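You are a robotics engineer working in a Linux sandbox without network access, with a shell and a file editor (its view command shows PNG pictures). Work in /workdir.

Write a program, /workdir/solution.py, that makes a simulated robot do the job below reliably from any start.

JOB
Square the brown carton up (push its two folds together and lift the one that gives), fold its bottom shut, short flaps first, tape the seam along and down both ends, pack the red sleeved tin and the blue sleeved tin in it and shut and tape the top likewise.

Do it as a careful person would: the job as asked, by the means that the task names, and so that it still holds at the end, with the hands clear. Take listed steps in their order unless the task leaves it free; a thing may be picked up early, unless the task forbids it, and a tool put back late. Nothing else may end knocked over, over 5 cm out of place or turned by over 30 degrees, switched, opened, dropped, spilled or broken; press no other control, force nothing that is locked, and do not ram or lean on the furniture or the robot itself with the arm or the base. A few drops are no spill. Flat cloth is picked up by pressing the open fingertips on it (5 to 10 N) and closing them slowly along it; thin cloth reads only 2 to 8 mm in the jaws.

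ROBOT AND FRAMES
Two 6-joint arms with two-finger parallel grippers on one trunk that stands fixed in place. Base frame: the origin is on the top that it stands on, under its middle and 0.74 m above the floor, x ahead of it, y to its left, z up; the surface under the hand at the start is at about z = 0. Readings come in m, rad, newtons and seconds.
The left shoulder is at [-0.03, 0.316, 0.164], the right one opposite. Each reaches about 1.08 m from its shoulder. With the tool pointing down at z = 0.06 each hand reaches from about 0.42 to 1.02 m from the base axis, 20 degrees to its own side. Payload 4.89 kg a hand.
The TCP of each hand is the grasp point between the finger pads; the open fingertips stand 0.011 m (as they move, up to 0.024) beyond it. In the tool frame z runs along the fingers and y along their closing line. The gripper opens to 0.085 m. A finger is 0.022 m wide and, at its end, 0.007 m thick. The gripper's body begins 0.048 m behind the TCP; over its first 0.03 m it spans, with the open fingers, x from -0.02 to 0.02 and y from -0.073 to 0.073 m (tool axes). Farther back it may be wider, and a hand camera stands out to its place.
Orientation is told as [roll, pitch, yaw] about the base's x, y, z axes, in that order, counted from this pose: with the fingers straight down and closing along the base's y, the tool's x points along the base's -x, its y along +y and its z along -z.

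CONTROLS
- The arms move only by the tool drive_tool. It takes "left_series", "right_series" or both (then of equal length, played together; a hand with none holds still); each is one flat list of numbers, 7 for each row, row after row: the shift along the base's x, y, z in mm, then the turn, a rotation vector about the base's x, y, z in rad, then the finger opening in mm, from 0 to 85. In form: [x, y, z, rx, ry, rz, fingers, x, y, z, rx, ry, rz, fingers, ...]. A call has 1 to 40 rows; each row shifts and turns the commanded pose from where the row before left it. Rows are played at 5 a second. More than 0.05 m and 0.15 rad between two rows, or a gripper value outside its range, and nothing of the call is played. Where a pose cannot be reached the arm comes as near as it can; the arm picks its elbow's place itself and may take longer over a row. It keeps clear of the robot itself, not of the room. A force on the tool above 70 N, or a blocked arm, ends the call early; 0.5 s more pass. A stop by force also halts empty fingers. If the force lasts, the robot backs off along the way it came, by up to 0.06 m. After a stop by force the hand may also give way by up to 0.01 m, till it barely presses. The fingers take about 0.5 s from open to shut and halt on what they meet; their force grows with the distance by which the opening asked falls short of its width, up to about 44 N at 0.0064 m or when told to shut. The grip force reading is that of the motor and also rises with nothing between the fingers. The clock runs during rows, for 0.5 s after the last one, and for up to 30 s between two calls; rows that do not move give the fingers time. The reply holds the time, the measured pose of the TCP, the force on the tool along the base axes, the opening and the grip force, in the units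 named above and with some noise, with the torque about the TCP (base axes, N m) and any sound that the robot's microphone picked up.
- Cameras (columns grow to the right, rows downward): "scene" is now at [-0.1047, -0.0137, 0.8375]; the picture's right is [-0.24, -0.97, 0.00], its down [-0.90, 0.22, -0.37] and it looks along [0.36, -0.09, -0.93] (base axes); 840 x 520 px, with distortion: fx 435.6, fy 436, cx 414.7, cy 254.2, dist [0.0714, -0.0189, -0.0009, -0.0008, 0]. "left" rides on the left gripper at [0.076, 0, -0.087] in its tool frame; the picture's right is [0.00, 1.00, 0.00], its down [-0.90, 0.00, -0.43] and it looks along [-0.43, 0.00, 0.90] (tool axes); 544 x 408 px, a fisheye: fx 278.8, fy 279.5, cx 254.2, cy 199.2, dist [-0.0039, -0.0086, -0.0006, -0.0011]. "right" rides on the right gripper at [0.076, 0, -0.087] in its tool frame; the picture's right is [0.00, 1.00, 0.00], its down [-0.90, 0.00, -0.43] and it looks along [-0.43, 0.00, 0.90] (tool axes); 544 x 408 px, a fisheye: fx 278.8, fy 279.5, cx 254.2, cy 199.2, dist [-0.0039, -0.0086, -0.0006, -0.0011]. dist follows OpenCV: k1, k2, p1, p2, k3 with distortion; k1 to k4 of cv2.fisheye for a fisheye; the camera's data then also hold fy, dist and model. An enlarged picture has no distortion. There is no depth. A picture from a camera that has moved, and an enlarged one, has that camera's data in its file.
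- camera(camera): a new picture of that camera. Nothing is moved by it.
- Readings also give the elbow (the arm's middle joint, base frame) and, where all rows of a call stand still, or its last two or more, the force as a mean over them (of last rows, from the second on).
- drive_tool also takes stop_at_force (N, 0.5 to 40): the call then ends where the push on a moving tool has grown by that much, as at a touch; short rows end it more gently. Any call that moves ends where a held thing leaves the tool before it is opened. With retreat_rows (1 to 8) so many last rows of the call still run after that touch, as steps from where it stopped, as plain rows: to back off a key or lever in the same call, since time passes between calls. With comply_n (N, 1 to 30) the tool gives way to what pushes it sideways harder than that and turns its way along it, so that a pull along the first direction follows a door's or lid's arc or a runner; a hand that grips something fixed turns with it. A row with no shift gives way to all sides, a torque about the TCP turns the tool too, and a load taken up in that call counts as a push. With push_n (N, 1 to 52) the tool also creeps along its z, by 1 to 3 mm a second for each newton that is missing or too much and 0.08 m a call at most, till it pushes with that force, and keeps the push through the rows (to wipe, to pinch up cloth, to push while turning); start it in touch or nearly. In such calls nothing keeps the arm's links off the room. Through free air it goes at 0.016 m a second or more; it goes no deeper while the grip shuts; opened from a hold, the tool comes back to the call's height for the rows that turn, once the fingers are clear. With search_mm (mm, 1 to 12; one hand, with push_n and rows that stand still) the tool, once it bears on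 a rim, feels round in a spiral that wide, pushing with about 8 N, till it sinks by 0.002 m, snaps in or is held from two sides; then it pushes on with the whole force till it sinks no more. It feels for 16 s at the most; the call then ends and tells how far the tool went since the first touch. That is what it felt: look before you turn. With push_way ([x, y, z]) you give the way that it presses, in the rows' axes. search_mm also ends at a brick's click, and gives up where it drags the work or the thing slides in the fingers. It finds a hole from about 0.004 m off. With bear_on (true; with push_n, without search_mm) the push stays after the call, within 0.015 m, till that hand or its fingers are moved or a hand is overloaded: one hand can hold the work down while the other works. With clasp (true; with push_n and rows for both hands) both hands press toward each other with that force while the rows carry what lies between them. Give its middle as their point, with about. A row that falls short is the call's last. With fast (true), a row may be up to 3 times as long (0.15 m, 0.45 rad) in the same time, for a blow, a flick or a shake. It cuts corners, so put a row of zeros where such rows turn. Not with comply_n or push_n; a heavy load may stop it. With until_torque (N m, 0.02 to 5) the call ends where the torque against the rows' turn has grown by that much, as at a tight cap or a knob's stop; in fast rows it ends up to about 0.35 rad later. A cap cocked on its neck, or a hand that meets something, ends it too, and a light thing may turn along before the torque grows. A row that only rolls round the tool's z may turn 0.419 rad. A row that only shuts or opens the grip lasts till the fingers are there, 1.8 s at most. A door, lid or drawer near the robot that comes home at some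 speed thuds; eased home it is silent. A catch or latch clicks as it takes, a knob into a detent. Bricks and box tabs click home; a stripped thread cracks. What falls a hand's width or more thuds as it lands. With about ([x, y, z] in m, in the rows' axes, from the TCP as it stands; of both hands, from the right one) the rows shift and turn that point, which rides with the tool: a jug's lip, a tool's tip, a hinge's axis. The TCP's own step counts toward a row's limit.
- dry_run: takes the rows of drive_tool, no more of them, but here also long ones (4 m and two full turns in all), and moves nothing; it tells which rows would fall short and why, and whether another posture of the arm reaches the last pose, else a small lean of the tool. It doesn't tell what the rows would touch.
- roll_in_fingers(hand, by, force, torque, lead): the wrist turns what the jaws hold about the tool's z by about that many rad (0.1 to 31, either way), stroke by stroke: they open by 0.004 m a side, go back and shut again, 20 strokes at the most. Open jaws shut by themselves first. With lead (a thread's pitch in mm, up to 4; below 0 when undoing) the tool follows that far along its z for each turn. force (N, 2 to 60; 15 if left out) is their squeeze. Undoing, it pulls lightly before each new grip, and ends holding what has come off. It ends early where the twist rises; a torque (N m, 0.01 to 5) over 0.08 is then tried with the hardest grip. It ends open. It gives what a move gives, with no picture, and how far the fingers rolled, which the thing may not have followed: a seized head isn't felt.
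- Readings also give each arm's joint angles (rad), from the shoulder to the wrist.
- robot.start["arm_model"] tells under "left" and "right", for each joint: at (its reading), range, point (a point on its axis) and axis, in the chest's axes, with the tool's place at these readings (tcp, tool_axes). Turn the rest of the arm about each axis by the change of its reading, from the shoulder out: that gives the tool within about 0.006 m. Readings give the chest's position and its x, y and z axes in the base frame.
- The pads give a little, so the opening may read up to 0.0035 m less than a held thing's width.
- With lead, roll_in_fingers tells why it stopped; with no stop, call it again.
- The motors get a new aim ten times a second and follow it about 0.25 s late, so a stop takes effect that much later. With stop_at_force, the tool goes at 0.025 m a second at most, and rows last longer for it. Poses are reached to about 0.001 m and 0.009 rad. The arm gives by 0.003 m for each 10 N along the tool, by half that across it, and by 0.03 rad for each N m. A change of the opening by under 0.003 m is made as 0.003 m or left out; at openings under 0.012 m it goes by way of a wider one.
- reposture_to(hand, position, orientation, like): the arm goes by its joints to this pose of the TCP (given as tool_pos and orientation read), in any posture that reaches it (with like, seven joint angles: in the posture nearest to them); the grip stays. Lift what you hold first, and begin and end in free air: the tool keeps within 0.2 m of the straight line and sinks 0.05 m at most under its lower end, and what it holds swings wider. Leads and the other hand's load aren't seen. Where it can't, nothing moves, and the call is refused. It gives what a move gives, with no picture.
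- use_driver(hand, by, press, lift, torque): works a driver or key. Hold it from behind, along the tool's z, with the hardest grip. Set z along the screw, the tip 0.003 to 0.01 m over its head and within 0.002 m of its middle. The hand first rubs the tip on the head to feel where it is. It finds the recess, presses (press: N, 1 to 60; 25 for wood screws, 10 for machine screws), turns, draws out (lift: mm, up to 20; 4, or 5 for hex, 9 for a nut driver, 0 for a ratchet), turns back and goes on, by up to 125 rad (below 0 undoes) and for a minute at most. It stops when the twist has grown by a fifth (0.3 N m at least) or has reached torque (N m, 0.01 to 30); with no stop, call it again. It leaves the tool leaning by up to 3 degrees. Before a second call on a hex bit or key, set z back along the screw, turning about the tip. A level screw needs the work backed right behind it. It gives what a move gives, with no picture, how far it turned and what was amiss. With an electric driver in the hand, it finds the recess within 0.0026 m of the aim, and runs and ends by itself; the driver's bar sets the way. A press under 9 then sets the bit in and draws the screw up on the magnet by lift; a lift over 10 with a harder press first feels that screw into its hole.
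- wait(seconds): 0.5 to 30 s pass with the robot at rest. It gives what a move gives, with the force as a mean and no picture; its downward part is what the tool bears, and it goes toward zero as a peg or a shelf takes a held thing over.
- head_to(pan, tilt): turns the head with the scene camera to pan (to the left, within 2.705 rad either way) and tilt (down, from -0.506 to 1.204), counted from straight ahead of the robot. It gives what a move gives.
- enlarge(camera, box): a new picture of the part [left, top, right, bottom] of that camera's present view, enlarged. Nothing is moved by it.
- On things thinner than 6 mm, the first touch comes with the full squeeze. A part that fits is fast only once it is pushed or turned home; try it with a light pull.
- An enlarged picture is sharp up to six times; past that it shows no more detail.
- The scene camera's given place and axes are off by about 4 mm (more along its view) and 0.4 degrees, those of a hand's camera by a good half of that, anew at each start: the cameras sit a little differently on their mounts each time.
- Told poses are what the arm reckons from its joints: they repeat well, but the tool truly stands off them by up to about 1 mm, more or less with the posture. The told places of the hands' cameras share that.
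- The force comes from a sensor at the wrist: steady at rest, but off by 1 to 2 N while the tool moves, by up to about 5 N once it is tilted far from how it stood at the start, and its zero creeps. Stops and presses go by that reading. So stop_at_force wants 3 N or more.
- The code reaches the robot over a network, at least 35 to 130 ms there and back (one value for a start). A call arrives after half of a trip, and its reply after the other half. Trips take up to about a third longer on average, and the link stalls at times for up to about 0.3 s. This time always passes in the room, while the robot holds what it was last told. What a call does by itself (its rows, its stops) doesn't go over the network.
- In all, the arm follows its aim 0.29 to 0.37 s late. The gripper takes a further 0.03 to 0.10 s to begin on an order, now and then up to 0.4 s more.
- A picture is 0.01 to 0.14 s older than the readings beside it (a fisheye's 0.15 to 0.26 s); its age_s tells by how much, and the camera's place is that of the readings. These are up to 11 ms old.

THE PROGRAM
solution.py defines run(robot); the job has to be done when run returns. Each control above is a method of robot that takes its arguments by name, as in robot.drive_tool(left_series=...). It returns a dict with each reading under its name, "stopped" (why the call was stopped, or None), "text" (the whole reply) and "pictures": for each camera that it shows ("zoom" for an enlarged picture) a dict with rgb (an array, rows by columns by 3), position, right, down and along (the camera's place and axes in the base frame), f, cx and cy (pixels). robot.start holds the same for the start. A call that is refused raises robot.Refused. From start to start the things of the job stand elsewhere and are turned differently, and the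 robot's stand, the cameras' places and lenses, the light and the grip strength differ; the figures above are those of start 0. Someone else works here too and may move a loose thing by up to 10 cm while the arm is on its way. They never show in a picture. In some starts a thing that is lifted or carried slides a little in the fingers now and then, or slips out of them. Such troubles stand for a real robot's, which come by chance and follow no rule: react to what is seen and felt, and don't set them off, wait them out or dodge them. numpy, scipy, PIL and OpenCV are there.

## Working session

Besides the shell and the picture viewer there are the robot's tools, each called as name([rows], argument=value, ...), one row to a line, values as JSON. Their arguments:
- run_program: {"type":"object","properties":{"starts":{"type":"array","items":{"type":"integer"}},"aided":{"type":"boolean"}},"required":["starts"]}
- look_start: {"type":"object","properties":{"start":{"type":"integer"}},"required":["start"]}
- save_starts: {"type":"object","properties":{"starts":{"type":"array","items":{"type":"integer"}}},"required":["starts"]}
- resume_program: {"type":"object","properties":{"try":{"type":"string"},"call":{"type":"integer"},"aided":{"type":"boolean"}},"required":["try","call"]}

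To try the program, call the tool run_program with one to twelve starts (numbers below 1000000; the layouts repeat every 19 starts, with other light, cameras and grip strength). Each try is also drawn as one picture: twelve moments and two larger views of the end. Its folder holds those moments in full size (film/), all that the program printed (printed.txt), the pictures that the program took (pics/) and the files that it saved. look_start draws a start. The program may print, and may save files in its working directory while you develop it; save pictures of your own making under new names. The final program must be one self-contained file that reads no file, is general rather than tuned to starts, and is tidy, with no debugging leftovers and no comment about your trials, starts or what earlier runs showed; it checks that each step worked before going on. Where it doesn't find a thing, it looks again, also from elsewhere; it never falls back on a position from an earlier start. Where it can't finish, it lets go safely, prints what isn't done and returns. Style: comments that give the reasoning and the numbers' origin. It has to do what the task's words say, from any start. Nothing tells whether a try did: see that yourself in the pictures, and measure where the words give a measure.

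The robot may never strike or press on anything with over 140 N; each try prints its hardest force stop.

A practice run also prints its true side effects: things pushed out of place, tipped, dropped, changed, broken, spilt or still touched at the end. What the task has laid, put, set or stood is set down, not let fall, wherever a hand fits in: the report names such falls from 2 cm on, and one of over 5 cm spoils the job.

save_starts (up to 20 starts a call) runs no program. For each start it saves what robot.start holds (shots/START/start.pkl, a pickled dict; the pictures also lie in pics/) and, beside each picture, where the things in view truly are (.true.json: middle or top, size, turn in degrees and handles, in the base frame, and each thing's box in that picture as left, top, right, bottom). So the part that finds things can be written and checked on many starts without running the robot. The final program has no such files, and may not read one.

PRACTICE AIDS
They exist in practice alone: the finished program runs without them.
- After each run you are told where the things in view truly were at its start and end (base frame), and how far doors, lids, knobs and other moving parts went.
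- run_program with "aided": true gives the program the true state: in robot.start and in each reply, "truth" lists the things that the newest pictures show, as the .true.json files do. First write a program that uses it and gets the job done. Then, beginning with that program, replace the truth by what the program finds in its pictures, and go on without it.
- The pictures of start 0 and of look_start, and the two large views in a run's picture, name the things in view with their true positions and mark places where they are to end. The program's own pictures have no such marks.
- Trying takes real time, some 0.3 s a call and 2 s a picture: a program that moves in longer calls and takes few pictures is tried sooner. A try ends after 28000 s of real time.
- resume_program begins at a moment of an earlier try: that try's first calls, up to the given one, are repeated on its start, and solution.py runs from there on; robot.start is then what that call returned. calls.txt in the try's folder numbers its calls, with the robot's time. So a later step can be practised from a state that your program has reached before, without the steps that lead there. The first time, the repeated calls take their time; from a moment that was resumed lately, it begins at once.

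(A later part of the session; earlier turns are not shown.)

run_program(starts=[7,8,9,10,11,12,13,14,15,16,17,18], aided=true)

```text
start 7: the program ran to its end; ended at 8 s after 5 calls; force stops 0; side effects: none; picture: runs/038_start7/film.png
truly, at the start (base frame, m): brown carton middle [0.333, -0.222, 0.002], turned -128.0 degrees; red sleeved tin middle [0.107, -0.09, 0.021], turned -79.0 degrees; brown carton inside top [0.298, -0.195, 0.079], turned -128.0 degrees; blue sleeved tin middle [0.416, -0.023, 0.021], turned -165.0 degrees; end handle middle [0.425, 0.107, 0.009], turned -90.0 degrees; round pie tin middle [0.615, 0.005, 0.023], turned -90.0 degrees; thumb nut middle [0.324, 0.095, 0.018], turned -90.0 degrees; leaflet middle [0.586, -0.37, 0.133], turned -91.0 degrees; tack pin middle [0.324, 0.15, 0.025], turned -90.0 degrees; brown carton back top flap middle [0.312, -0.395, 0.011], turned to 0.0 degrees (shut 90.0, open 0.0); round pie tin middle [0.62, 0.13, 0.023], turned -90.0 degrees; end handle middle [0.425, 0.182, 0.009], turned -90.0 degrees; thumb nut middle [0.281, 0.095, 0.018], turned -90.0 degrees; red tape gun middle [0.236, -0.634, 0.029], turned 24.0 degrees; tack pin middle [0.281, 0.15, 0.025], turned -90.0 degrees; tack pin middle [0.324, 0.195, 0.025], turned -90.0 degrees
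truly, at the end (base frame, m): brown carton middle [0.333, -0.222, 0.002], turned -128.0 degrees; red sleeved tin middle [0.107, -0.09, 0.021], turned -79.0 degrees; brown carton inside top [0.298, -0.195, 0.079], turned -128.0 degrees; blue sleeved tin middle [0.416, -0.023, 0.021], turned -165.0 degrees
truly, parts that move: brown carton back top flap turns from 90 (shut) to 0 (open) degrees: 0 at the start, 0 to 0 on the way, 0 at the end
done
steps 0@0 real 15

start 8: the program ran to its end; ended at 9 s after 5 calls; force stops 0; side effects: none; picture: runs/038_start8/film.png
truly, at the start (base frame, m): brown carton middle [0.235, -0.269, 0.002], turned -87.0 degrees; red sleeved tin middle [0.125, -0.041, 0.021], turned -175.0 degrees; brown carton inside top [0.19, -0.271, 0.079], turned -87.0 degrees; blue sleeved tin middle [0.311, -0.031, 0.021], turned 39.0 degrees; leaflet middle [0.579, -0.368, 0.133], turned -88.0 degrees; round pie tin middle [0.62, -0.7, 0.023], turned -90.0 degrees; round pie tin middle [0.615, 0.005, 0.023], turned -90.0 degrees; end handle middle [0.425, 0.107, 0.009], turned -90.0 degrees; thumb nut middle [0.324, 0.095, 0.018], turned -90.0 degrees; tack pin middle [0.324, 0.15, 0.025], turned -90.0 degrees; round pie tin middle [0.62, 0.13, 0.023], turned -90.0 degrees; thumb nut middle [0.281, 0.095, 0.018], turned -90.0 degrees; end handle middle [0.425, 0.182, 0.009], turned -90.0 degrees; tack pin middle [0.281, 0.15, 0.025], turned -90.0 degrees; tack pin middle [0.324, 0.195, 0.025], turned -90.0 degrees; brown carton right top flap middle [0.329, -0.439, 0.004], turned to -0.0 degrees (shut 90.0, open 0.0)
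truly, at the end (base frame, m): brown carton middle [0.235, -0.269, 0.002], turned -87.0 degrees; red sleeved tin middle [0.125, -0.041, 0.021], turned -175.0 degrees; brown carton inside top [0.19, -0.271, 0.079], turned -87.0 degrees; blue sleeved tin middle [0.311, -0.031, 0.021], turned 39.0 degrees
truly, parts that move: brown carton right top flap turns from 90 (shut) to 0 (open) degrees: -0 at the start, -0 to -0 on the way, -0 at the end
done
steps 0@0 real 13

start 9: the program ran to its end; ended at 8 s after 5 calls; force stops 0; side effects: none; picture: runs/038_start9/film.png
truly, at the start (base frame, m): brown carton middle [0.322, -0.069, 0.002], turned -99.0 degrees; red sleeved tin middle [0.17, 0.149, 0.021], turned -48.0 degrees; brown carton inside top [0.278, -0.062, 0.079], turned -99.0 degrees; blue sleeved tin middle [0.371, 0.124, 0.021], turned -124.0 degrees; leaflet middle [0.587, -0.079, 0.133], turned -91.0 degrees; round pie tin middle [0.615, 0.205, 0.023], turned -90.0 degrees; round pie tin middle [0.62, 0.33, 0.023], turned -90.0 degrees; end handle middle [0.425, 0.307, 0.009], turned -90.0 degrees; brown carton back top flap middle [0.387, -0.231, 0.011], turned to 0.0 degrees (shut 90.0, open 0.0); brown carton front top flap middle [0.41, -0.082, 0.002], turned to 0.0 degrees (shut 90.0, open 0.0); brown carton left top flap middle [0.41, -0.057, 0.008], turned to 0.0 degrees (shut 90.0, open 0.0); end handle middle [0.425, 0.382, 0.009], turned -90.0 degrees; thumb nut middle [0.324, 0.295, 0.018], turned -90.0 degrees; tack pin middle [0.324, 0.35, 0.025], turned -90.0 degrees; brown carton back wall middle [0.3, -0.217, 0.011], turned to 178.0 degrees (shut 90.0, open 0.0); tack pin middle [0.324, 0.395, 0.025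], turned -90.0 degrees
truly, at the end (base frame, m): brown carton middle [0.322, -0.069, 0.002], turned -99.0 degrees; red sleeved tin middle [0.17, 0.149, 0.021], turned -48.0 degrees; brown carton inside top [0.278, -0.062, 0.079], turned -99.0 degrees; blue sleeved tin middle [0.371, 0.124, 0.021], turned -124.0 degrees
truly, parts that move: brown carton back top flap turns from 90 (shut) to 0 (open) degrees: 0 at the start, 0 to 0 on the way, 0 at the end; brown carton front top flap turns from 90 (shut) to 0 (open) degrees: 0 at the start, 0 to 0 on the way, 0 at the end; brown carton left top flap turns from 90 (shut) to 0 (open) degrees: 0 at the start, 0 to 0 on the way, 0 at the end; brown carton back wall turns from 90 (shut) to 0 (open) degrees: 178 at the start, 178 to 178 on the way, 178 at the end
done
steps 0@0 real 15

start 10: the program ran to its end; ended at 8 s after 5 calls; force stops 0; side effects: none; picture: runs/038_start10/film.png
truly, at the start (base frame, m): brown carton middle [0.331, 0.018, 0.002], turned -94.0 degrees; red sleeved tin middle [0.183, 0.247, 0.021], turned 105.0 degrees; brown carton inside top [0.286, 0.021, 0.079], turned -94.0 degrees; blue sleeved tin middle [0.397, 0.302, 0.021], turned -60.0 degrees; leaflet middle [0.584, -0.051, 0.133], turned -88.0 degrees; brown carton left top flap middle [0.417, 0.038, 0.008], turned to 0.0 degrees (shut 90.0, open 0.0); brown carton front top flap middle [0.419, 0.012, 0.002], turned to 0.0 degrees (shut 90.0, open 0.0); tack pin middle [0.324, 0.495, 0.025], turned -90.0 degrees; brown carton back top flap middle [0.41, -0.137, 0.011], turned to 0.0 degrees (shut 90.0, open 0.0); brown carton left wall middle [0.332, 0.043, 0.008], turned to 2.0 degrees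 (shut 90.0, open 0.0); tack pin middle [0.324, 0.45, 0.025], turned -90.0 degrees; end handle middle [0.425, 0.482, 0.009], turned -90.0 degrees; tack pin middle [0.281, 0.495, 0.025], turned -90.0 degrees; tack pin middle [0.281, 0.45, 0.025], turned -90.0 degrees; end handle middle [0.425, 0.407, 0.009], turned -90.0 degrees; brown carton back wall middle [0.321, -0.132, 0.011], turned to 178.0 degrees (shut 90.0, open 0.0)
truly, at the end (base frame, m): brown carton middle [0.331, 0.018, 0.002], turned -94.0 degrees; red sleeved tin middle [0.183, 0.247, 0.021], turned 105.0 degrees; brown carton inside top [0.286, 0.021, 0.079], turned -94.0 degrees; blue sleeved tin middle [0.397, 0.302, 0.021], turned -60.0 degrees
truly, parts that move: brown carton left top flap turns from 90 (shut) to 0 (open) degrees: 0 at the start, 0 to 0 on the way, 0 at the end; brown carton front top flap turns from 90 (shut) to 0 (open) degrees: 0 at the start, 0 to 0 on the way, 0 at the end; brown carton back top flap turns from 90 (shut) to 0 (open) degrees: 0 at the start, 0 to 0 on the way, 0 at the end; brown carton left wall turns from 90 (shut) to 0 (open) degrees: 2 at the start, 2 to 2 on the way, 2 at the end; brown carton back wall turns from 90 (shut) to 0 (open) degrees: 178 at the start, 178 to 178 on the way, 178 at the end
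done
steps 0@0 real 14

start 11: the program ran to its end; ended at 9 s after 5 calls; force stops 0; side effects: none; picture: runs/038_start11/film.png
truly, at the start (base frame, m): brown carton middle [0.248, -0.287, 0.002], turned -74.0 degrees; red sleeved tin middle [0.227, -0.093, 0.021], turned 29.0 degrees; brown carton inside top [0.205, -0.299, 0.079], turned -74.0 degrees; blue sleeved tin middle [0.403, -0.094, 0.021], turned 72.0 degrees; round pie tin middle [0.615, 0.005, 0.023], turned -90.0 degrees; brown carton back top flap middle [0.374, -0.407, 0.011], turned to 0.0 degrees (shut 90.0, open 0.0); leaflet middle [0.59, -0.362, 0.133], turned -90.0 degrees; end handle middle [0.425, 0.107, 0.009], turned -90.0 degrees; brown carton back wall middle [0.288, -0.431, 0.011], turned to 178.0 degrees (shut 90.0, open 0.0); thumb nut middle [0.324, 0.095, 0.018], turned -90.0 degrees; brown carton left top flap middle [0.323, -0.24, 0.008], turned to 0.0 degrees (shut 90.0, open 0.0); thumb nut middle [0.281, 0.095, 0.018], turned -90.0 degrees; tack pin middle [0.324, 0.15, 0.025], turned -90.0 degrees; round pie tin middle [0.62, 0.13, 0.023], turned -90.0 degrees; brown carton front top flap middle [0.334, -0.263, 0.002], turned to 0.0 degrees (shut 90.0, open 0.0); red tape gun middle [0.207, -0.613, 0.029], turned -4.0 degrees
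truly, at the end (base frame, m): brown carton middle [0.248, -0.287, 0.002], turned -74.0 degrees; red sleeved tin middle [0.227, -0.093, 0.021], turned 29.0 degrees; brown carton inside top [0.205, -0.299, 0.079], turned -74.0 degrees; blue sleeved tin middle [0.403, -0.094, 0.021], turned 72.0 degrees
truly, parts that move: brown carton back top flap turns from 90 (shut) to 0 (open) degrees: 0 at the start, 0 to 0 on the way, 0 at the end; brown carton back wall turns from 90 (shut) to 0 (open) degrees: 178 at the start, 178 to 178 on the way, 178 at the end; brown carton left top flap turns from 90 (shut) to 0 (open) degrees: 0 at the start, 0 to 0 on the way, 0 at the end; brown carton front top flap turns from 90 (shut) to 0 (open) degrees: 0 at the start, 0 to 0 on the way, 0 at the end
done
steps 0@0 real 13

start 12: the program ran to its end; ended at 9 s after 5 calls; force stops 0; side effects: none; picture: runs/038_start12/film.png
truly, at the start (base frame, m): brown carton middle [0.245, -0.103, 0.002], turned -81.0 degrees; red sleeved tin middle [0.197, 0.086, 0.021], turned -26.0 degrees; brown carton inside top [0.201, -0.11, 0.079], turned -81.0 degrees; blue sleeved tin middle [0.449, 0.073, 0.021], turned 61.0 degrees; round pie tin middle [0.615, 0.105, 0.023], turned -90.0 degrees; round pie tin middle [0.62, 0.23, 0.023], turned -90.0 degrees; leaflet middle [0.577, -0.241, 0.133], turned -88.0 degrees; end handle middle [0.425, 0.207, 0.009], turned -90.0 degrees; end handle middle [0.425, 0.282, 0.009], turned -90.0 degrees; thumb nut middle [0.324, 0.195, 0.018], turned -90.0 degrees; tack pin middle [0.324, 0.25, 0.025], turned -90.0 degrees; tack pin middle [0.324, 0.295, 0.025], turned -90.0 degrees; thumb nut middle [0.281, 0.195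, 0.018], turned -90.0 degrees; tack pin middle [0.281, 0.25, 0.025], turned -90.0 degrees; tack pin middle [0.281, 0.295, 0.025], turned -90.0 degrees; round pie tin middle [0.62, -0.6, 0.023], turned -90.0 degrees
truly, at the end (base frame, m): brown carton middle [0.245, -0.103, 0.002], turned -81.0 degrees; red sleeved tin middle [0.197, 0.086, 0.021], turned -26.0 degrees; brown carton inside top [0.201, -0.11, 0.079], turned -81.0 degrees; blue sleeved tin middle [0.449, 0.073, 0.021], turned 61.0 degrees
done
steps 0@0 real 15

start 13: the program ran to its end; ended at 9 s after 5 calls; force stops 0; side effects: none; picture: runs/038_start13/film.png
truly, at the start (base frame, m): brown carton middle [0.281, -0.216, 0.002], turned -113.0 degrees; red sleeved tin middle [0.181, 0.02, 0.021], turned -172.0 degrees; brown carton inside top [0.24, -0.199, 0.079], turned -113.0 degrees; blue sleeved tin middle [0.428, 0.068, 0.021], turned 66.0 degrees; leaflet middle [0.522, -0.263, 0.133], turned -98.0 degrees; round pie tin middle [0.565, 0.055, 0.023], turned -90.0 degrees; brown carton back top flap middle [0.305, -0.389, 0.011], turned to 0.0 degrees (shut 90.0, open 0.0); round pie tin middle [0.57, 0.18, 0.023], turned -90.0 degrees; round pie tin middle [0.57, -0.65, 0.023], turned -90.0 degrees; brown carton front top flap middle [0.363, -0.251, 0.002], turned to 0.0 degrees (shut 90.0, open 0.0); brown carton left top flap middle [0.369, -0.226, 0.008], turned to 0.0 degrees (shut 90.0, open 0.0); brown carton back wall middle [0.223, -0.355, 0.011], turned to 178.0 degrees (shut 90.0, open 0.0); end handle middle [0.375, 0.157, 0.009], turned -90.0 degrees; red tape gun middle [0.189, -0.587, 0.029], turned -9.0 degrees; brown carton left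 wall middle [0.291, -0.193, 0.008], turned to 2.0 degrees (shut 90.0, open 0.0); end handle middle [0.375, 0.232, 0.009], turned -90.0 degrees
truly, at the end (base frame, m): brown carton middle [0.281, -0.216, 0.002], turned -113.0 degrees; red sleeved tin middle [0.181, 0.02, 0.021], turned -172.0 degrees; brown carton inside top [0.24, -0.199, 0.079], turned -113.0 degrees; blue sleeved tin middle [0.428, 0.068, 0.021], turned 66.0 degrees
truly, parts that move: brown carton back top flap turns from 90 (shut) to 0 (open) degrees: 0 at the start, 0 to 0 on the way, 0 at the end; brown carton front top flap turns from 90 (shut) to 0 (open) degrees: 0 at the start, 0 to 0 on the way, 0 at the end; brown carton left top flap turns from 90 (shut) to 0 (open) degrees: 0 at the start, 0 to 0 on the way, 0 at the end; brown carton back wall turns from 90 (shut) to 0 (open) degrees: 178 at the start, 178 to 178 on the way, 178 at the end; brown carton left wall turns from 90 (shut) to 0 (open) degrees: 2 at the start, 2 to 2 on the way, 2 at the end
done
steps 0@0 real 13

start 14: the program ran to its end; ended at 9 s after 5 calls; force stops 0; side effects: none; picture: runs/038_start14/film.png
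truly, at the start (base frame, m): brown carton middle [0.166, -0.209, 0.002], turned -86.0 degrees; red sleeved tin middle [0.147, 0.007, 0.021], turned -118.0 degrees; brown carton inside top [0.122, -0.213, 0.079], turned -86.0 degrees; blue sleeved tin middle [0.435, 0.021, 0.021], turned 115.0 degrees; round pie tin middle [0.57, -0.65, 0.023], turned -90.0 degrees; red tape gun middle [0.216, -0.574, 0.029], turned -10.0 degrees; leaflet middle [0.519, -0.265, 0.133], turned -87.0 degrees; round pie tin middle [0.565, 0.055, 0.023], turned -90.0 degrees; end handle middle [0.375, 0.157, 0.009], turned -90.0 degrees; brown carton right top flap middle [0.264, -0.377, 0.004], turned to -0.0 degrees (shut 90.0, open 0.0); round pie tin middle [0.57, 0.18, 0.023], turned -90.0 degrees; brown carton left top flap middle [0.249, -0.178, 0.008], turned to 0.0 degrees (shut 90.0, open 0.0); brown carton back top flap middle [0.266, -0.352, 0.011], turned to 0.0 degrees (shut 90.0, open 0.0); thumb nut middle [0.274, 0.145, 0.018], turned -90.0 degrees; brown carton front top flap middle [0.255, -0.203, 0.002], turned to 0.0 degrees (shut 90.0, open 0.0); brown carton right wall middle [0.18, -0.384, 0.004], turned to 2.0 degrees (shut 90.0, open 0.0)
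truly, at the end (base frame, m): brown carton middle [0.166, -0.209, 0.002], turned -86.0 degrees; red sleeved tin middle [0.147, 0.007, 0.021], turned -118.0 degrees; brown carton inside top [0.122, -0.213, 0.079], turned -86.0 degrees; blue sleeved tin middle [0.435, 0.021, 0.021], turned 115.0 degrees
truly, parts that move: brown carton right top flap turns from 90 (shut) to 0 (open) degrees: -0 at the start, -0 to -0 on the way, -0 at the end; brown carton left top flap turns from 90 (shut) to 0 (open) degrees: 0 at the start, 0 to 0 on the way, 0 at the end; brown carton back top flap turns from 90 (shut) to 0 (open) degrees: 0 at the start, 0 to 0 on the way, 0 at the end; brown carton front top flap turns from 90 (shut) to 0 (open) degrees: 0 at the start, 0 to 0 on the way, 0 at the end; brown carton right wall turns from 90 (shut) to 0 (open) degrees: 2 at the start, 2 to 2 on the way, 2 at the end
done
steps 0@0 real 13

start 15: the program ran to its end; ended at 8 s after 5 calls; force stops 0; side effects: none; picture: runs/038_start15/film.png
truly, at the start (base frame, m): brown carton middle [0.206, -0.139, 0.002], turned -101.0 degrees; red sleeved tin middle [0.305, 0.08, 0.021], turned 13.0 degrees; brown carton inside top [0.162, -0.131, 0.079], turned -101.0 degrees; blue sleeved tin middle [0.449, 0.093, 0.021], turned -72.0 degrees; leaflet middle [0.585, -0.184, 0.133], turned -91.0 degrees; round pie tin middle [0.62, 0.23, 0.023], turned -90.0 degrees; round pie tin middle [0.615, 0.105, 0.023], turned -90.0 degrees; end handle middle [0.425, 0.207, 0.009], turned -90.0 degrees; end handle middle [0.425, 0.282, 0.009], turned -90.0 degrees; tack pin middle [0.324, 0.25, 0.025], turned -90.0 degrees; thumb nut middle [0.324, 0.195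, 0.018], turned -90.0 degrees; tack pin middle [0.324, 0.295, 0.025], turned -90.0 degrees; leaflet middle [0.597, 0.55, 0.133], turned -90.0 degrees; brown carton back top flap middle [0.264, -0.303, 0.011], turned to 0.0 degrees (shut 90.0, open 0.0); round pie tin middle [0.62, -0.6, 0.023], turned -90.0 degrees; brown carton front top flap middle [0.293, -0.156, 0.002], turned to 0.0 degrees (shut 90.0, open 0.0)
truly, at the end (base frame, m): brown carton middle [0.206, -0.139, 0.002], turned -101.0 degrees; red sleeved tin middle [0.305, 0.08, 0.021], turned 13.0 degrees; brown carton inside top [0.162, -0.131, 0.079], turned -101.0 degrees; blue sleeved tin middle [0.449, 0.093, 0.021], turned -72.0 degrees
truly, parts that move: brown carton back top flap turns from 90 (shut) to 0 (open) degrees: 0 at the start, 0 to 0 on the way, 0 at the end; brown carton front top flap turns from 90 (shut) to 0 (open) degrees: 0 at the start, 0 to 0 on the way, 0 at the end
done
steps 0@0 real 12

start 16: the program ran to its end; ended at 8 s after 5 calls; force stops 0; side effects: none; picture: runs/038_start16/film.png
truly, at the start (base frame, m): brown carton middle [0.25, -0.112, 0.002], turned -103.0 degrees; red sleeved tin middle [0.162, 0.115, 0.021], turned -26.0 degrees; brown carton inside top [0.207, -0.102, 0.079], turned -103.0 degrees; blue sleeved tin middle [0.388, 0.12, 0.021], turned 171.0 degrees; round pie tin middle [0.62, 0.28, 0.023], turned -90.0 degrees; round pie tin middle [0.615, 0.155, 0.023], turned -90.0 degrees; leaflet middle [0.593, -0.146, 0.133], turned -92.0 degrees; end handle middle [0.425, 0.257, 0.009], turned -90.0 degrees; end handle middle [0.425, 0.332, 0.009], turned -90.0 degrees; tack pin middle [0.324, 0.3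, 0.025], turned -90.0 degrees; thumb nut middle [0.324, 0.245, 0.018], turned -90.0 degrees; tack pin middle [0.324, 0.345, 0.025], turned -90.0 degrees; tack pin middle [0.281, 0.3, 0.025], turned -90.0 degrees; thumb nut middle [0.281, 0.245, 0.018], turned -90.0 degrees; tack pin middle [0.281, 0.345, 0.025], turned -90.0 degrees; tack pin middle [0.238, 0.3, 0.025], turned -90.0 degrees
truly, at the end (base frame, m): brown carton middle [0.25, -0.112, 0.002], turned -103.0 degrees; red sleeved tin middle [0.162, 0.115, 0.021], turned -26.0 degrees; brown carton inside top [0.207, -0.102, 0.079], turned -103.0 degrees; blue sleeved tin middle [0.388, 0.12, 0.021], turned 171.0 degrees
done
steps 0@0 real 14

start 17: the program ran to its end; ended at 8 s after 5 calls; force stops 0; side effects: none; picture: runs/038_start17/film.png
truly, at the start (base frame, m): brown carton middle [0.158, -0.09, 0.002], turned -81.0 degrees; red sleeved tin middle [0.177, 0.09, 0.021], turned 108.0 degrees; brown carton inside top [0.114, -0.097, 0.079], turned -81.0 degrees; blue sleeved tin middle [0.417, 0.069, 0.021], turned -179.0 degrees; leaflet middle [0.574, -0.271, 0.133], turned -86.0 degrees; round pie tin middle [0.615, 0.105, 0.023], turned -90.0 degrees; brown carton back top flap middle [0.268, -0.225, 0.011], turned to 0.0 degrees (shut 90.0, open 0.0); round pie tin middle [0.62, 0.23, 0.023], turned -90.0 degrees; end handle middle [0.425, 0.207, 0.009], turned -90.0 degrees; red tape gun middle [0.284, -0.555, 0.029], turned 15.0 degrees; end handle middle [0.425, 0.282, 0.009], turned -90.0 degrees; brown carton back wall middle [0.181, -0.238, 0.011], turned to 178.0 degrees (shut 90.0, open 0.0); thumb nut middle [0.324, 0.195, 0.018], turned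 -90.0 degrees; tack pin middle [0.324, 0.25, 0.025], turned -90.0 degrees; round pie tin middle [0.62, -0.6, 0.023], turned -90.0 degrees; tack pin middle [0.324, 0.295, 0.025], turned -90.0 degrees
truly, at the end (base frame, m): brown carton middle [0.158, -0.09, 0.002], turned -81.0 degrees; red sleeved tin middle [0.177, 0.09, 0.021], turned 108.0 degrees; brown carton inside top [0.114, -0.097, 0.079], turned -81.0 degrees; blue sleeved tin middle [0.417, 0.069, 0.021], turned -179.0 degrees
truly, parts that move: brown carton back top flap turns from 90 (shut) to 0 (open) degrees: 0 at the start, 0 to 0 on the way, 0 at the end; brown carton back wall turns from 90 (shut) to 0 (open) degrees: 178 at the start, 178 to 178 on the way, 178 at the end
done
steps 0@0 real 12

start 18: the program ran to its end; ended at 8 s after 5 calls; force stops 0; side effects: none; picture: runs/038_start18/film.png
truly, at the start (base frame, m): brown carton middle [0.204, -0.159, 0.002], turned -62.0 degrees; red sleeved tin middle [0.142, 0.051, 0.021], turned -167.0 degrees; brown carton inside top [0.164, -0.18, 0.079], turned -62.0 degrees; blue sleeved tin middle [0.454, -0.025, 0.021], turned -129.0 degrees; round pie tin middle [0.615, 0.105, 0.023], turned -90.0 degrees; round pie tin middle [0.62, -0.6, 0.023], turned -90.0 degrees; leaflet middle [0.525, -0.321, 0.133], turned -92.0 degrees; round pie tin middle [0.62, 0.23, 0.023], turned -90.0 degrees; end handle middle [0.425, 0.207, 0.009], turned -90.0 degrees; thumb nut middle [0.324, 0.195, 0.018], turned -90.0 degrees; red tape gun middle [0.249, -0.548, 0.029], turned 2.0 degrees; end handle middle [0.425, 0.282, 0.009], turned -90.0 degrees; tack pin middle [0.324, 0.25, 0.025], turned -90.0 degrees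; thumb nut middle [0.281, 0.195, 0.018], turned -90.0 degrees; brown carton left top flap middle [0.267, -0.097, 0.008], turned to 0.0 degrees (shut 90.0, open 0.0); brown carton front top flap middle [0.282, -0.117, 0.002], turned to 0.0 degrees (shut 90.0, open 0.0)
truly, at the end (base frame, m): brown carton middle [0.204, -0.159, 0.002], turned -62.0 degrees; red sleeved tin middle [0.142, 0.051, 0.021], turned -167.0 degrees; brown carton inside top [0.164, -0.18, 0.079], turned -62.0 degrees; blue sleeved tin middle [0.454, -0.025, 0.021], turned -129.0 degrees
truly, parts that move: brown carton left top flap turns from 90 (shut) to 0 (open) degrees: 0 at the start, 0 to 0 on the way, 0 at the end; brown carton front top flap turns from 90 (shut) to 0 (open) degrees: 0 at the start, 0 to 0 on the way, 0 at the end
done
steps 0@0 real 10
```

```bash
cd /workdir; grep -h -E "find " runs/038*/log.txt | grep -v STEP | paste - - - - | sed 's/  find //g' | cut -c1-260
```

```text
gun (298 -306 -10.8) 0.65 true -	carton (332 31 -93.6) 0.57 true (331 18 -94.0)	blue tin (403 313 30.0) 0.65 true (397 302 30.0)	red tin (187 259 15.7) 0.50 true (183 247 -165.0)
gun (209 -610 -5.0) 0.55 true -	blue tin (403 -85 163.5) 0.59 true (403 -94 162.0)	carton (248 -281 -74.4) 0.49 true (248 -287 -74.0)	red tin (225 -88 119.4) 0.56 true (227 -93 119.0)
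gun (283 -552 1.6) 0.57 true -	blue tin (442 75 152.2) 0.57 true (449 73 151.0)	carton (241 -101 -81.6) 0.55 true (245 -103 -81.0)	red tin (192 88 64.2) 0.56 true (197 86 64.0)
gun (198 -593 -10.8) 0.53 true -	red tin (180 20 97.8) 0.53 true (181 20 -82.0)	blue tin (430 70 157.8) 0.58 true (428 68 156.0)	carton (286 -217 -112.4) 0.53 true (281 -216 -113.0)
gun (219 -565 -12.5) 0.55 true -	blue tin (435 27 24.4) 0.56 true (435 21 -155.0)	red tin (148 16 146.5) 0.55 true (147 7 -28.0)	carton (163 -202 -84.4) 0.52 true (166 -209 -86.0)
gun (288 -560 5.8) 0.60 true -	blue tin (455 93 17.2) 0.62 true (449 93 18.0)	carton (213 -136 -101.6) 0.54 true (206 -139 -101.0)	red tin (312 80 103.5) 0.54 true (305 80 103.0)
gun (291 -487 30.0) 0.58 true -	blue tin (387 123 78.6) 0.54 true (388 120 -99.0)	red tin (163 117 64.4) 0.57 true (162 115 64.0)	carton (250 -106 -102.0) 0.53 true (250 -112 -103.0)
gun (288 -540 13.4) 0.57 true -	red tin (180 98 18.4) 0.66 true (177 90 -162.0)	carton (161 -80 -81.3) 0.48 true (158 -90 -81.0)	blue tin (422 78 90.0) 0.50 true (417 69 -89.0)
gun (244 -541 1.2) 0.54 true -	blue tin (452 -20 141.4) 0.51 true (454 -25 -39.0)	carton (198 -153 -62.0) 0.57 true (204 -159 -62.0)	red tin (138 58 102.8) 0.55 true (142 51 -77.0)
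gun (241 -637 25.8) 0.58 true -	blue tin (425 -23 104.2) 0.50 true (416 -23 -75.0)	carton (341 -225 -128.0) 0.56 true (333 -222 -128.0)	red tin (111 -91 10.8) 0.61 true (107 -90 11.0)
gun (239 -632 31.7) 0.58 true -	carton (239 -276 -87.2) 0.48 true (235 -269 -87.0)	blue tin (315 -38 130.0) 0.56 true (311 -31 129.0)	red tin (128 -47 93.6) 0.52 true (125 -41 -85.0)
gun (371 -440 10.5) 0.58 true -	carton (323 -71 -99.2) 0.57 true (322 -69 -99.0)	red tin (170 146 41.4) 0.63 true (170 149 42.0)	blue tin (370 122 145.8) 0.50 true (371 124 -34.0)
```

```bash
cd /workdir; cat > /tmp/p4.py <<'E'
import sys; sys.path.insert(0,'/workdir/dev')
from see import *
rows=[];ims=[]
for r in sorted(glob.glob('/workdir/runs/035*'))+sorted(glob.glob('/workdir/runs/03[78]*')):
    k=int(r.split('start')[-1])%19
    if k==2: continue
    f=sorted(glob.glob(r+'/pics/00[56]_scene.png'))[0]
    D=xlib.loadpic(f); pic=S.Picture(D,[]); o=[]
    g=np.stack(np.meshgrid(np.arange(-0.085,0.085,0.001),np.arange(-0.085,0.085,0.001),indexing='ij'),-1)
    for s in(1,-1):
        P=np.dstack([g+[0.06,0.42*s],0.22+0*g[...,0]]); c,seen=pic.sample(P,0.0005)
        b=c@S.BLUE; lo=np.percentile(b,25); hi=np.percentile(b,80); m=(b>(lo+hi)/2).astype(np.uint8)
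        n,lab,st,cen=cv2.connectedComponentsWithStats(m); m=(lab==lab[85,85]).astype(np.uint8)
        cs=max(cv2.findContours(m,cv2.RETR_EXTERNAL,cv2.CHAIN_APPROX_NONE)[0],key=len); m=cv2.fillConvexPoly(m*0,cv2.convexHull(cs),1)
        o+=[*P[m>0].mean(0)[:2]*1000,m.sum()]; im=np.exp(c).clip(0,255).astype(np.uint8); cv2.polylines(im,[cv2.convexHull(cs)],True,(255,0,0)); ims.append(im[::-1,::-1,::-1])
    print(k,np.round(D['position'],3),np.round(o,1))
ims=ims[:36]
cv2.imwrite('/workdir/v/a.png',np.vstack([np.hstack(ims[i:i+6]) for i in range(0,36,6)]))
E
OMP_NUM_THREADS=1 python /tmp/p4.py
```

```text
0 [-0.104 -0.008  0.837] [   71.2   405.5 20589.     53.   -398.7 14932. ]
1 [-0.104 -0.008  0.837] [   47.5   397.6 14281.     56.9  -418.1 10287. ]
3 [-0.104 -0.008  0.837] [   51.8   397.8 14790.     56.5  -395.9 14297. ]
4 [-0.104 -0.009  0.837] [   43.5   403.3 14635.     43.6  -402.  14257. ]
5 [-0.104 -0.008  0.837] [   43.9   401.  13956.     48.8  -402.  14754. ]
6 [-0.104 -0.008  0.837] [   69.8   406.1 16732.     45.9  -393.6 13261. ]
4 [-0.104 -0.008  0.837] [   43.    405.4 14507.     52.8  -397.6 10985. ]
10 [-0.104 -0.008  0.837] [   49.    403.4 15802.     57.8  -403.  10158. ]
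11 [-0.104 -0.008  0.837] [   44.9   408.3 14218.     51.8  -402.  15819. ]
12 [-0.104 -0.008  0.837] [   42.    400.6 13516.     51.7  -403.9 12456. ]
13 [-0.104 -0.008  0.837] [   62.9   406.9 20849.     48.2  -402.9 15019. ]
14 [-0.104 -0.008  0.837] [   65.2   407.7 21654.     49.3  -395.  13786. ]
15 [-0.104 -0.008  0.837] [   51.9   399.5 14041.     50.5  -396.  14500. ]
16 [-0.104 -0.008  0.837] [   45.5   398.5 13814.     48.9  -397.4 13946. ]
17 [-0.104 -0.008  0.837] [   59.3   417.7 11392.     49.   -394.4 12834. ]
18 [-0.104 -0.008  0.837] [   46.4   406.4 15366.     48.6  -399.8 12787. ]
7 [-0.104 -0.008  0.837] [   48.6   401.5 15125.     48.1  -402.8 14736. ]
8 [-0.104 -0.008  0.837] [   48.8   396.5 14040.     48.   -406.  15130. ]
9 [-0.104 -0.008  0.837] [   47.1   398.4 14337.     55.4  -412.9 11632. ]
```

View /workdir/v/a.png

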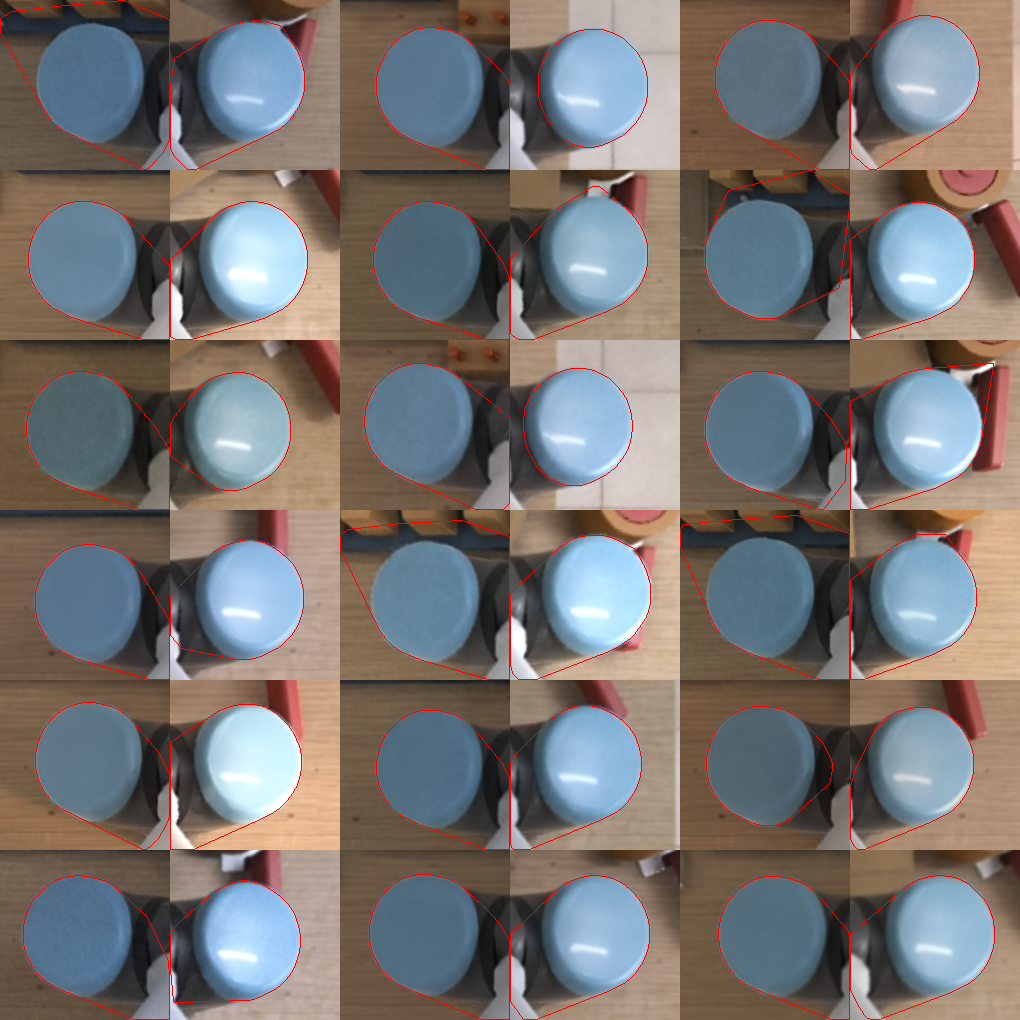

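```bash
cd /workdir; cat runs/035_start19/pics/006_scene.json | tr -d ' \n' | cut -c1-600; echo; cat runs/035_start19/pics/007_zoom.json | tr -d ' \n'| cut -c1-600; echo; cat > /tmp/p4.py <<'E'
import sys; sys.path.insert(0,'/workdir/dev')
from see import *
from scipy.optimize import least_squares,minimize
X,Y,Z=np.eye(3)
def ellipse(a,b):
    p,o=S.circle(0*Z,1,16); return p*[a,b,0],o
runs=[r for r in sorted(glob.glob('/workdir/runs/035*'))+sorted(glob.glob('/workdir/runs/03[78]*')) if int(r.split('start')[-1])%19!=2]
O=S.Outline((S.step_of(S.BLUE*0.5+S.LIGHT,0.5),ellipse(0.059,0.0535)))
res=[]
for r in runs:
    k=int(r.split('start')[-1])%19; th=lay.layout(k)[2]
    D=xlib.loadpic(sorted(glob.glob(r+'/pics/00[56]_scene.png'))[0]); pic=S.Picture(D,[]); o=[];sc=[]
    for s in(1,-1):
        f,c=O.refine(pic,S.pose([0.059,0.42*s,0.22]),0.004,(0.02,0))
        g=np.array([[x,y,0] for x in np.arange(-2,2.1,.25) for y in np.arange(-2,2.1,.25)])/1000; F=S.shifted(S.pose(f[:3,3]),g); v=O.score(pic,F,0.003); o.append(F[v.argmax()][:3,3]); sc.append(v.max())
    pic=S.Picture(D,np.vstack([S.POST_BALLS,*[S.Arm(h).body(S.FOLDED_BACK,0.085,S.NO_LOAD)[0]+[0,0,0,0.012] for h in('left','right')]])); things=[]
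    for n,tn,d in(('red tin','red sleeved tin',90),('blue tin','blue sleeved tin',90),('carton','brown carton',0)):
        t=S.on_table(*th[tn][:2],th[tn][2]+d); f,c=S.OUTLINES[n].refine(pic,t,0.004,(0.016,2))
        g=np.array([[x/1000,y/1000,a] for x in np.arange(-2,2.1,.5) for y in np.arange(-2,2.1,.5) for a in np.arange(-1,1.1,.25)]); F=S.shifted(f,g); f=F[S.OUTLINES[n].score(pic,F,0.003).argmax()]
        p=[0.075,0,0.01] if n=='carton' else [0,0,0.035]
        things.append((S.apply(f,p),S.apply(t,p)))
    res.append((k,pic.position,np.array(o),np.array(things))); print(k,np.round(np.array(o)[:,:2]*1000,1).ravel(),np.round(sc,2))
pickle.dump(res,open('/tmp/caps.pk','wb'))
E
OMP_NUM_THREADS=1 python /tmp/p4.py
cat > /tmp/p5.py <<'E'
import pickle,numpy as np
from scipy.optimize import least_squares
from scipy.spatial.transform import Rotation as R
np.set_printoptions(precision=1,suppress=True,linewidth=200)
res=pickle.load(open('/tmp/caps.pk','rb')); unit=lambda v: v/np.linalg.norm(v,axis=-1,keepdims=True)
def errs(c):
    CAPS=np.array([[c[0],c[1],0.22],[c[0],-c[1],0.22]])+[0,c[2],0]; out=[]
    for k,pos,o,th in res:
        e=least_squares(lambda e: np.r_[np.cross(unit(R.from_rotvec(e[:3]).apply(o-pos)),CAPS-pos-e[3:]).ravel()/0.0005,e/[.007,.007,.007,.004,.004,.008]],np.zeros(6)).x
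        d=R.from_rotvec(e[:3]).apply(th[:,0]-pos); p=pos+e[3:]; q=p+d*((th[:,0,2]-p[2])/d[:,2])[:,None]; out.append((q-th[:,1])[:,:2]*1000)
    return np.array(out)
c=least_squares(lambda c: errs(c).ravel(),[0.06,0.42,0],diff_step=1e-3,loss='soft_l1',x_scale=0.001).x; print(c*1000); E=errs(c)
for (k,pos,o,th),e in zip(res,E): print(k,((th[:,0]-th[:,1])[:,:2]*1000).ravel(),'->',e.ravel())
print(E.mean(0).ravel(),E.std(0).ravel())
E
python /tmp/p5.py
```

```text
{"position":[-0.1043,-0.0085,0.837],"right":[-0.1512,-0.9885,0.0],"down":[-0.9217,0.141,-0.3614],"along":[0.3572,-0.0547,-0.9324],"f":396.3,"cx":414.7,"cy":254.2,"fy":396.7,"dist":[0.0714,-0.0189,-0.0009,-0.0008,0],"model":"radial","age_s":0.045}

{"position":[-0.1043,-0.0085,0.837],"right":[-0.1512,-0.9885,0.0],"down":[-0.9217,0.141,-0.3614],"along":[0.3572,-0.0546,-0.9324],"f":925.8,"cx":406.4,"cy":312.7,"age_s":0.045}

0 [  62.5  413.1   64.1 -416. ] [0.79 0.75]
1 [  58.5  413.8   56.3 -419.5] [0.76 0.45]
3 [  66.2  415.5   71.  -410.6] [0.76 0.69]
4 [  54.5  421.4   53.1 -418.7] [0.73 0.67]
5 [  54.5  416.5   58.5 -419.2] [0.75 0.7 ]
6 [  56.1  424.7   54.2 -405.9] [0.79 0.77]
4 [  54.7  423.8   53.2 -402.8] [0.74 0.69]
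10 [  62.   425.1   56.9 -405.1] [0.76 0.49]
11 [  54.2  424.5   55.5 -413.1] [0.74 0.75]
12 [  52.1  415.8   54.7 -414.8] [0.77 0.7 ]
13 [  53.9  418.2   59.6 -422.2] [0.77 0.75]
14 [  58.2  423.2   57.4 -408.2] [0.78 0.7 ]
15 [  63.8  414.9   61.6 -412.8] [0.77 0.76]
16 [  56.6  414.2   60.1 -412.8] [0.76 0.71]
17 [  59.8  423.2   59.2 -406.2] [0.73 0.72]
18 [  59.8  426.4   53.9 -412. ] [0.71 0.65]
7 [  60.6  420.    59.2 -420.8] [0.71 0.68]
8 [  59.2  411.2   59.5 -425.1] [0.73 0.69]
9 [  58.2  414.6   55.5 -421.1] [0.74 0.61]
[ 57.4 415.7  -1. ]
0 [ 7.  -1.   6.4 -0.6  6.2  0.5] -> [ 0.1 -0.7 -0.7 -0.7 -1.4  0.3]
1 [ 2.  -1.1  1.1 -1.9  1.1 -0.6] -> [ 1.2  0.7 -0.   0.5  0.8  1.9]
3 [11.   3.5 11.   4.6 14.8  5.1] -> [-1.5 -0.1 -2.5 -0.8  0.6  0.6]
4 [-5.5  1.6 -2.9  1.  -4.7  0.6] -> [-1.3 -0.1  0.  -0.6 -0.4  0.4]
5 [1.9 1.1 1.1 1.6 3.4 0.5] -> [2.2 0.5 1.3 0.2 2.3 1.1]
6 [ -6.    8.5  -4.    9.6 -18.    3.3] -> [ -3.   -1.2  -0.4  -0.1 -14.6  -7.4]
4 [-4.5 10.4 -5.1  9.6 -5.7 13.2] -> [-0.2 -0.5  0.8 -1.2  0.1 -0.2]
10 [ 4.5 11.5  5.1 10.4  4.9 12. ] -> [ 0.4  1.4 -0.2  0.6  3.   2.6]
11 [-2.1  5.6  0.6  8.5 -2.9  5.1] -> [ 0.4 -0.6  2.7  1.7 -0.5 -0.8]
12 [-6.1  2.1 -6.9  1.6 -5.2  2.9] -> [-1.   0.3 -0.9 -0.9 -0.6  0.5]
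13 [-0.6  0.   2.1  2.1  6.8 -1.9] -> [-0.  -0.1  1.4  0.1  4.8  0.1]
14 [ 1.   8.5 -0.5  6.9 -1.5  7.1] -> [ 0.6  0.6 -1.  -1.2 -1.5 -1.6]
15 [ 6.4  0.5  5.6 -0.5  6.2  2.5] -> [-0.1 -0.7 -1.2 -1.5  0.4  0.3]
16 [0.5 1.6 0.4 2.4 4.1 4.5] -> [-0.  -0.   0.6 -0.2  2.5  1.4]
17 [ 3.   9.1  4.6  8.5  1.6 10. ] -> [ 0.5  0.2  2.1 -0.7 -0.7  0.4]
18 [-4.4  6.9 -1.9  5.1 -3.8  7.6] -> [-4.1 -0.4 -2.5 -0.2 -1.8  1.7]
7 [ 3.5 -1.9  8.   0.   6.6 -0.6] -> [ 0.9 -1.5  2.4  0.2  2.8  1.6]
8 [ 2.  -6.9  2.9 -6.9  4.8 -6.9] -> [-0.3 -1.2 -0.4 -1.   1.6  1.1]
9 [ 0.  -2.9 -0.6 -2.4 -1.4 -1.2] -> [ 0.  -0.9 -1.1  0.4 -0.8  2.4]
[-0.3 -0.2  0.  -0.3 -0.2  0.3] [1.4 0.7 1.5 0.8 3.8 2.1]
```

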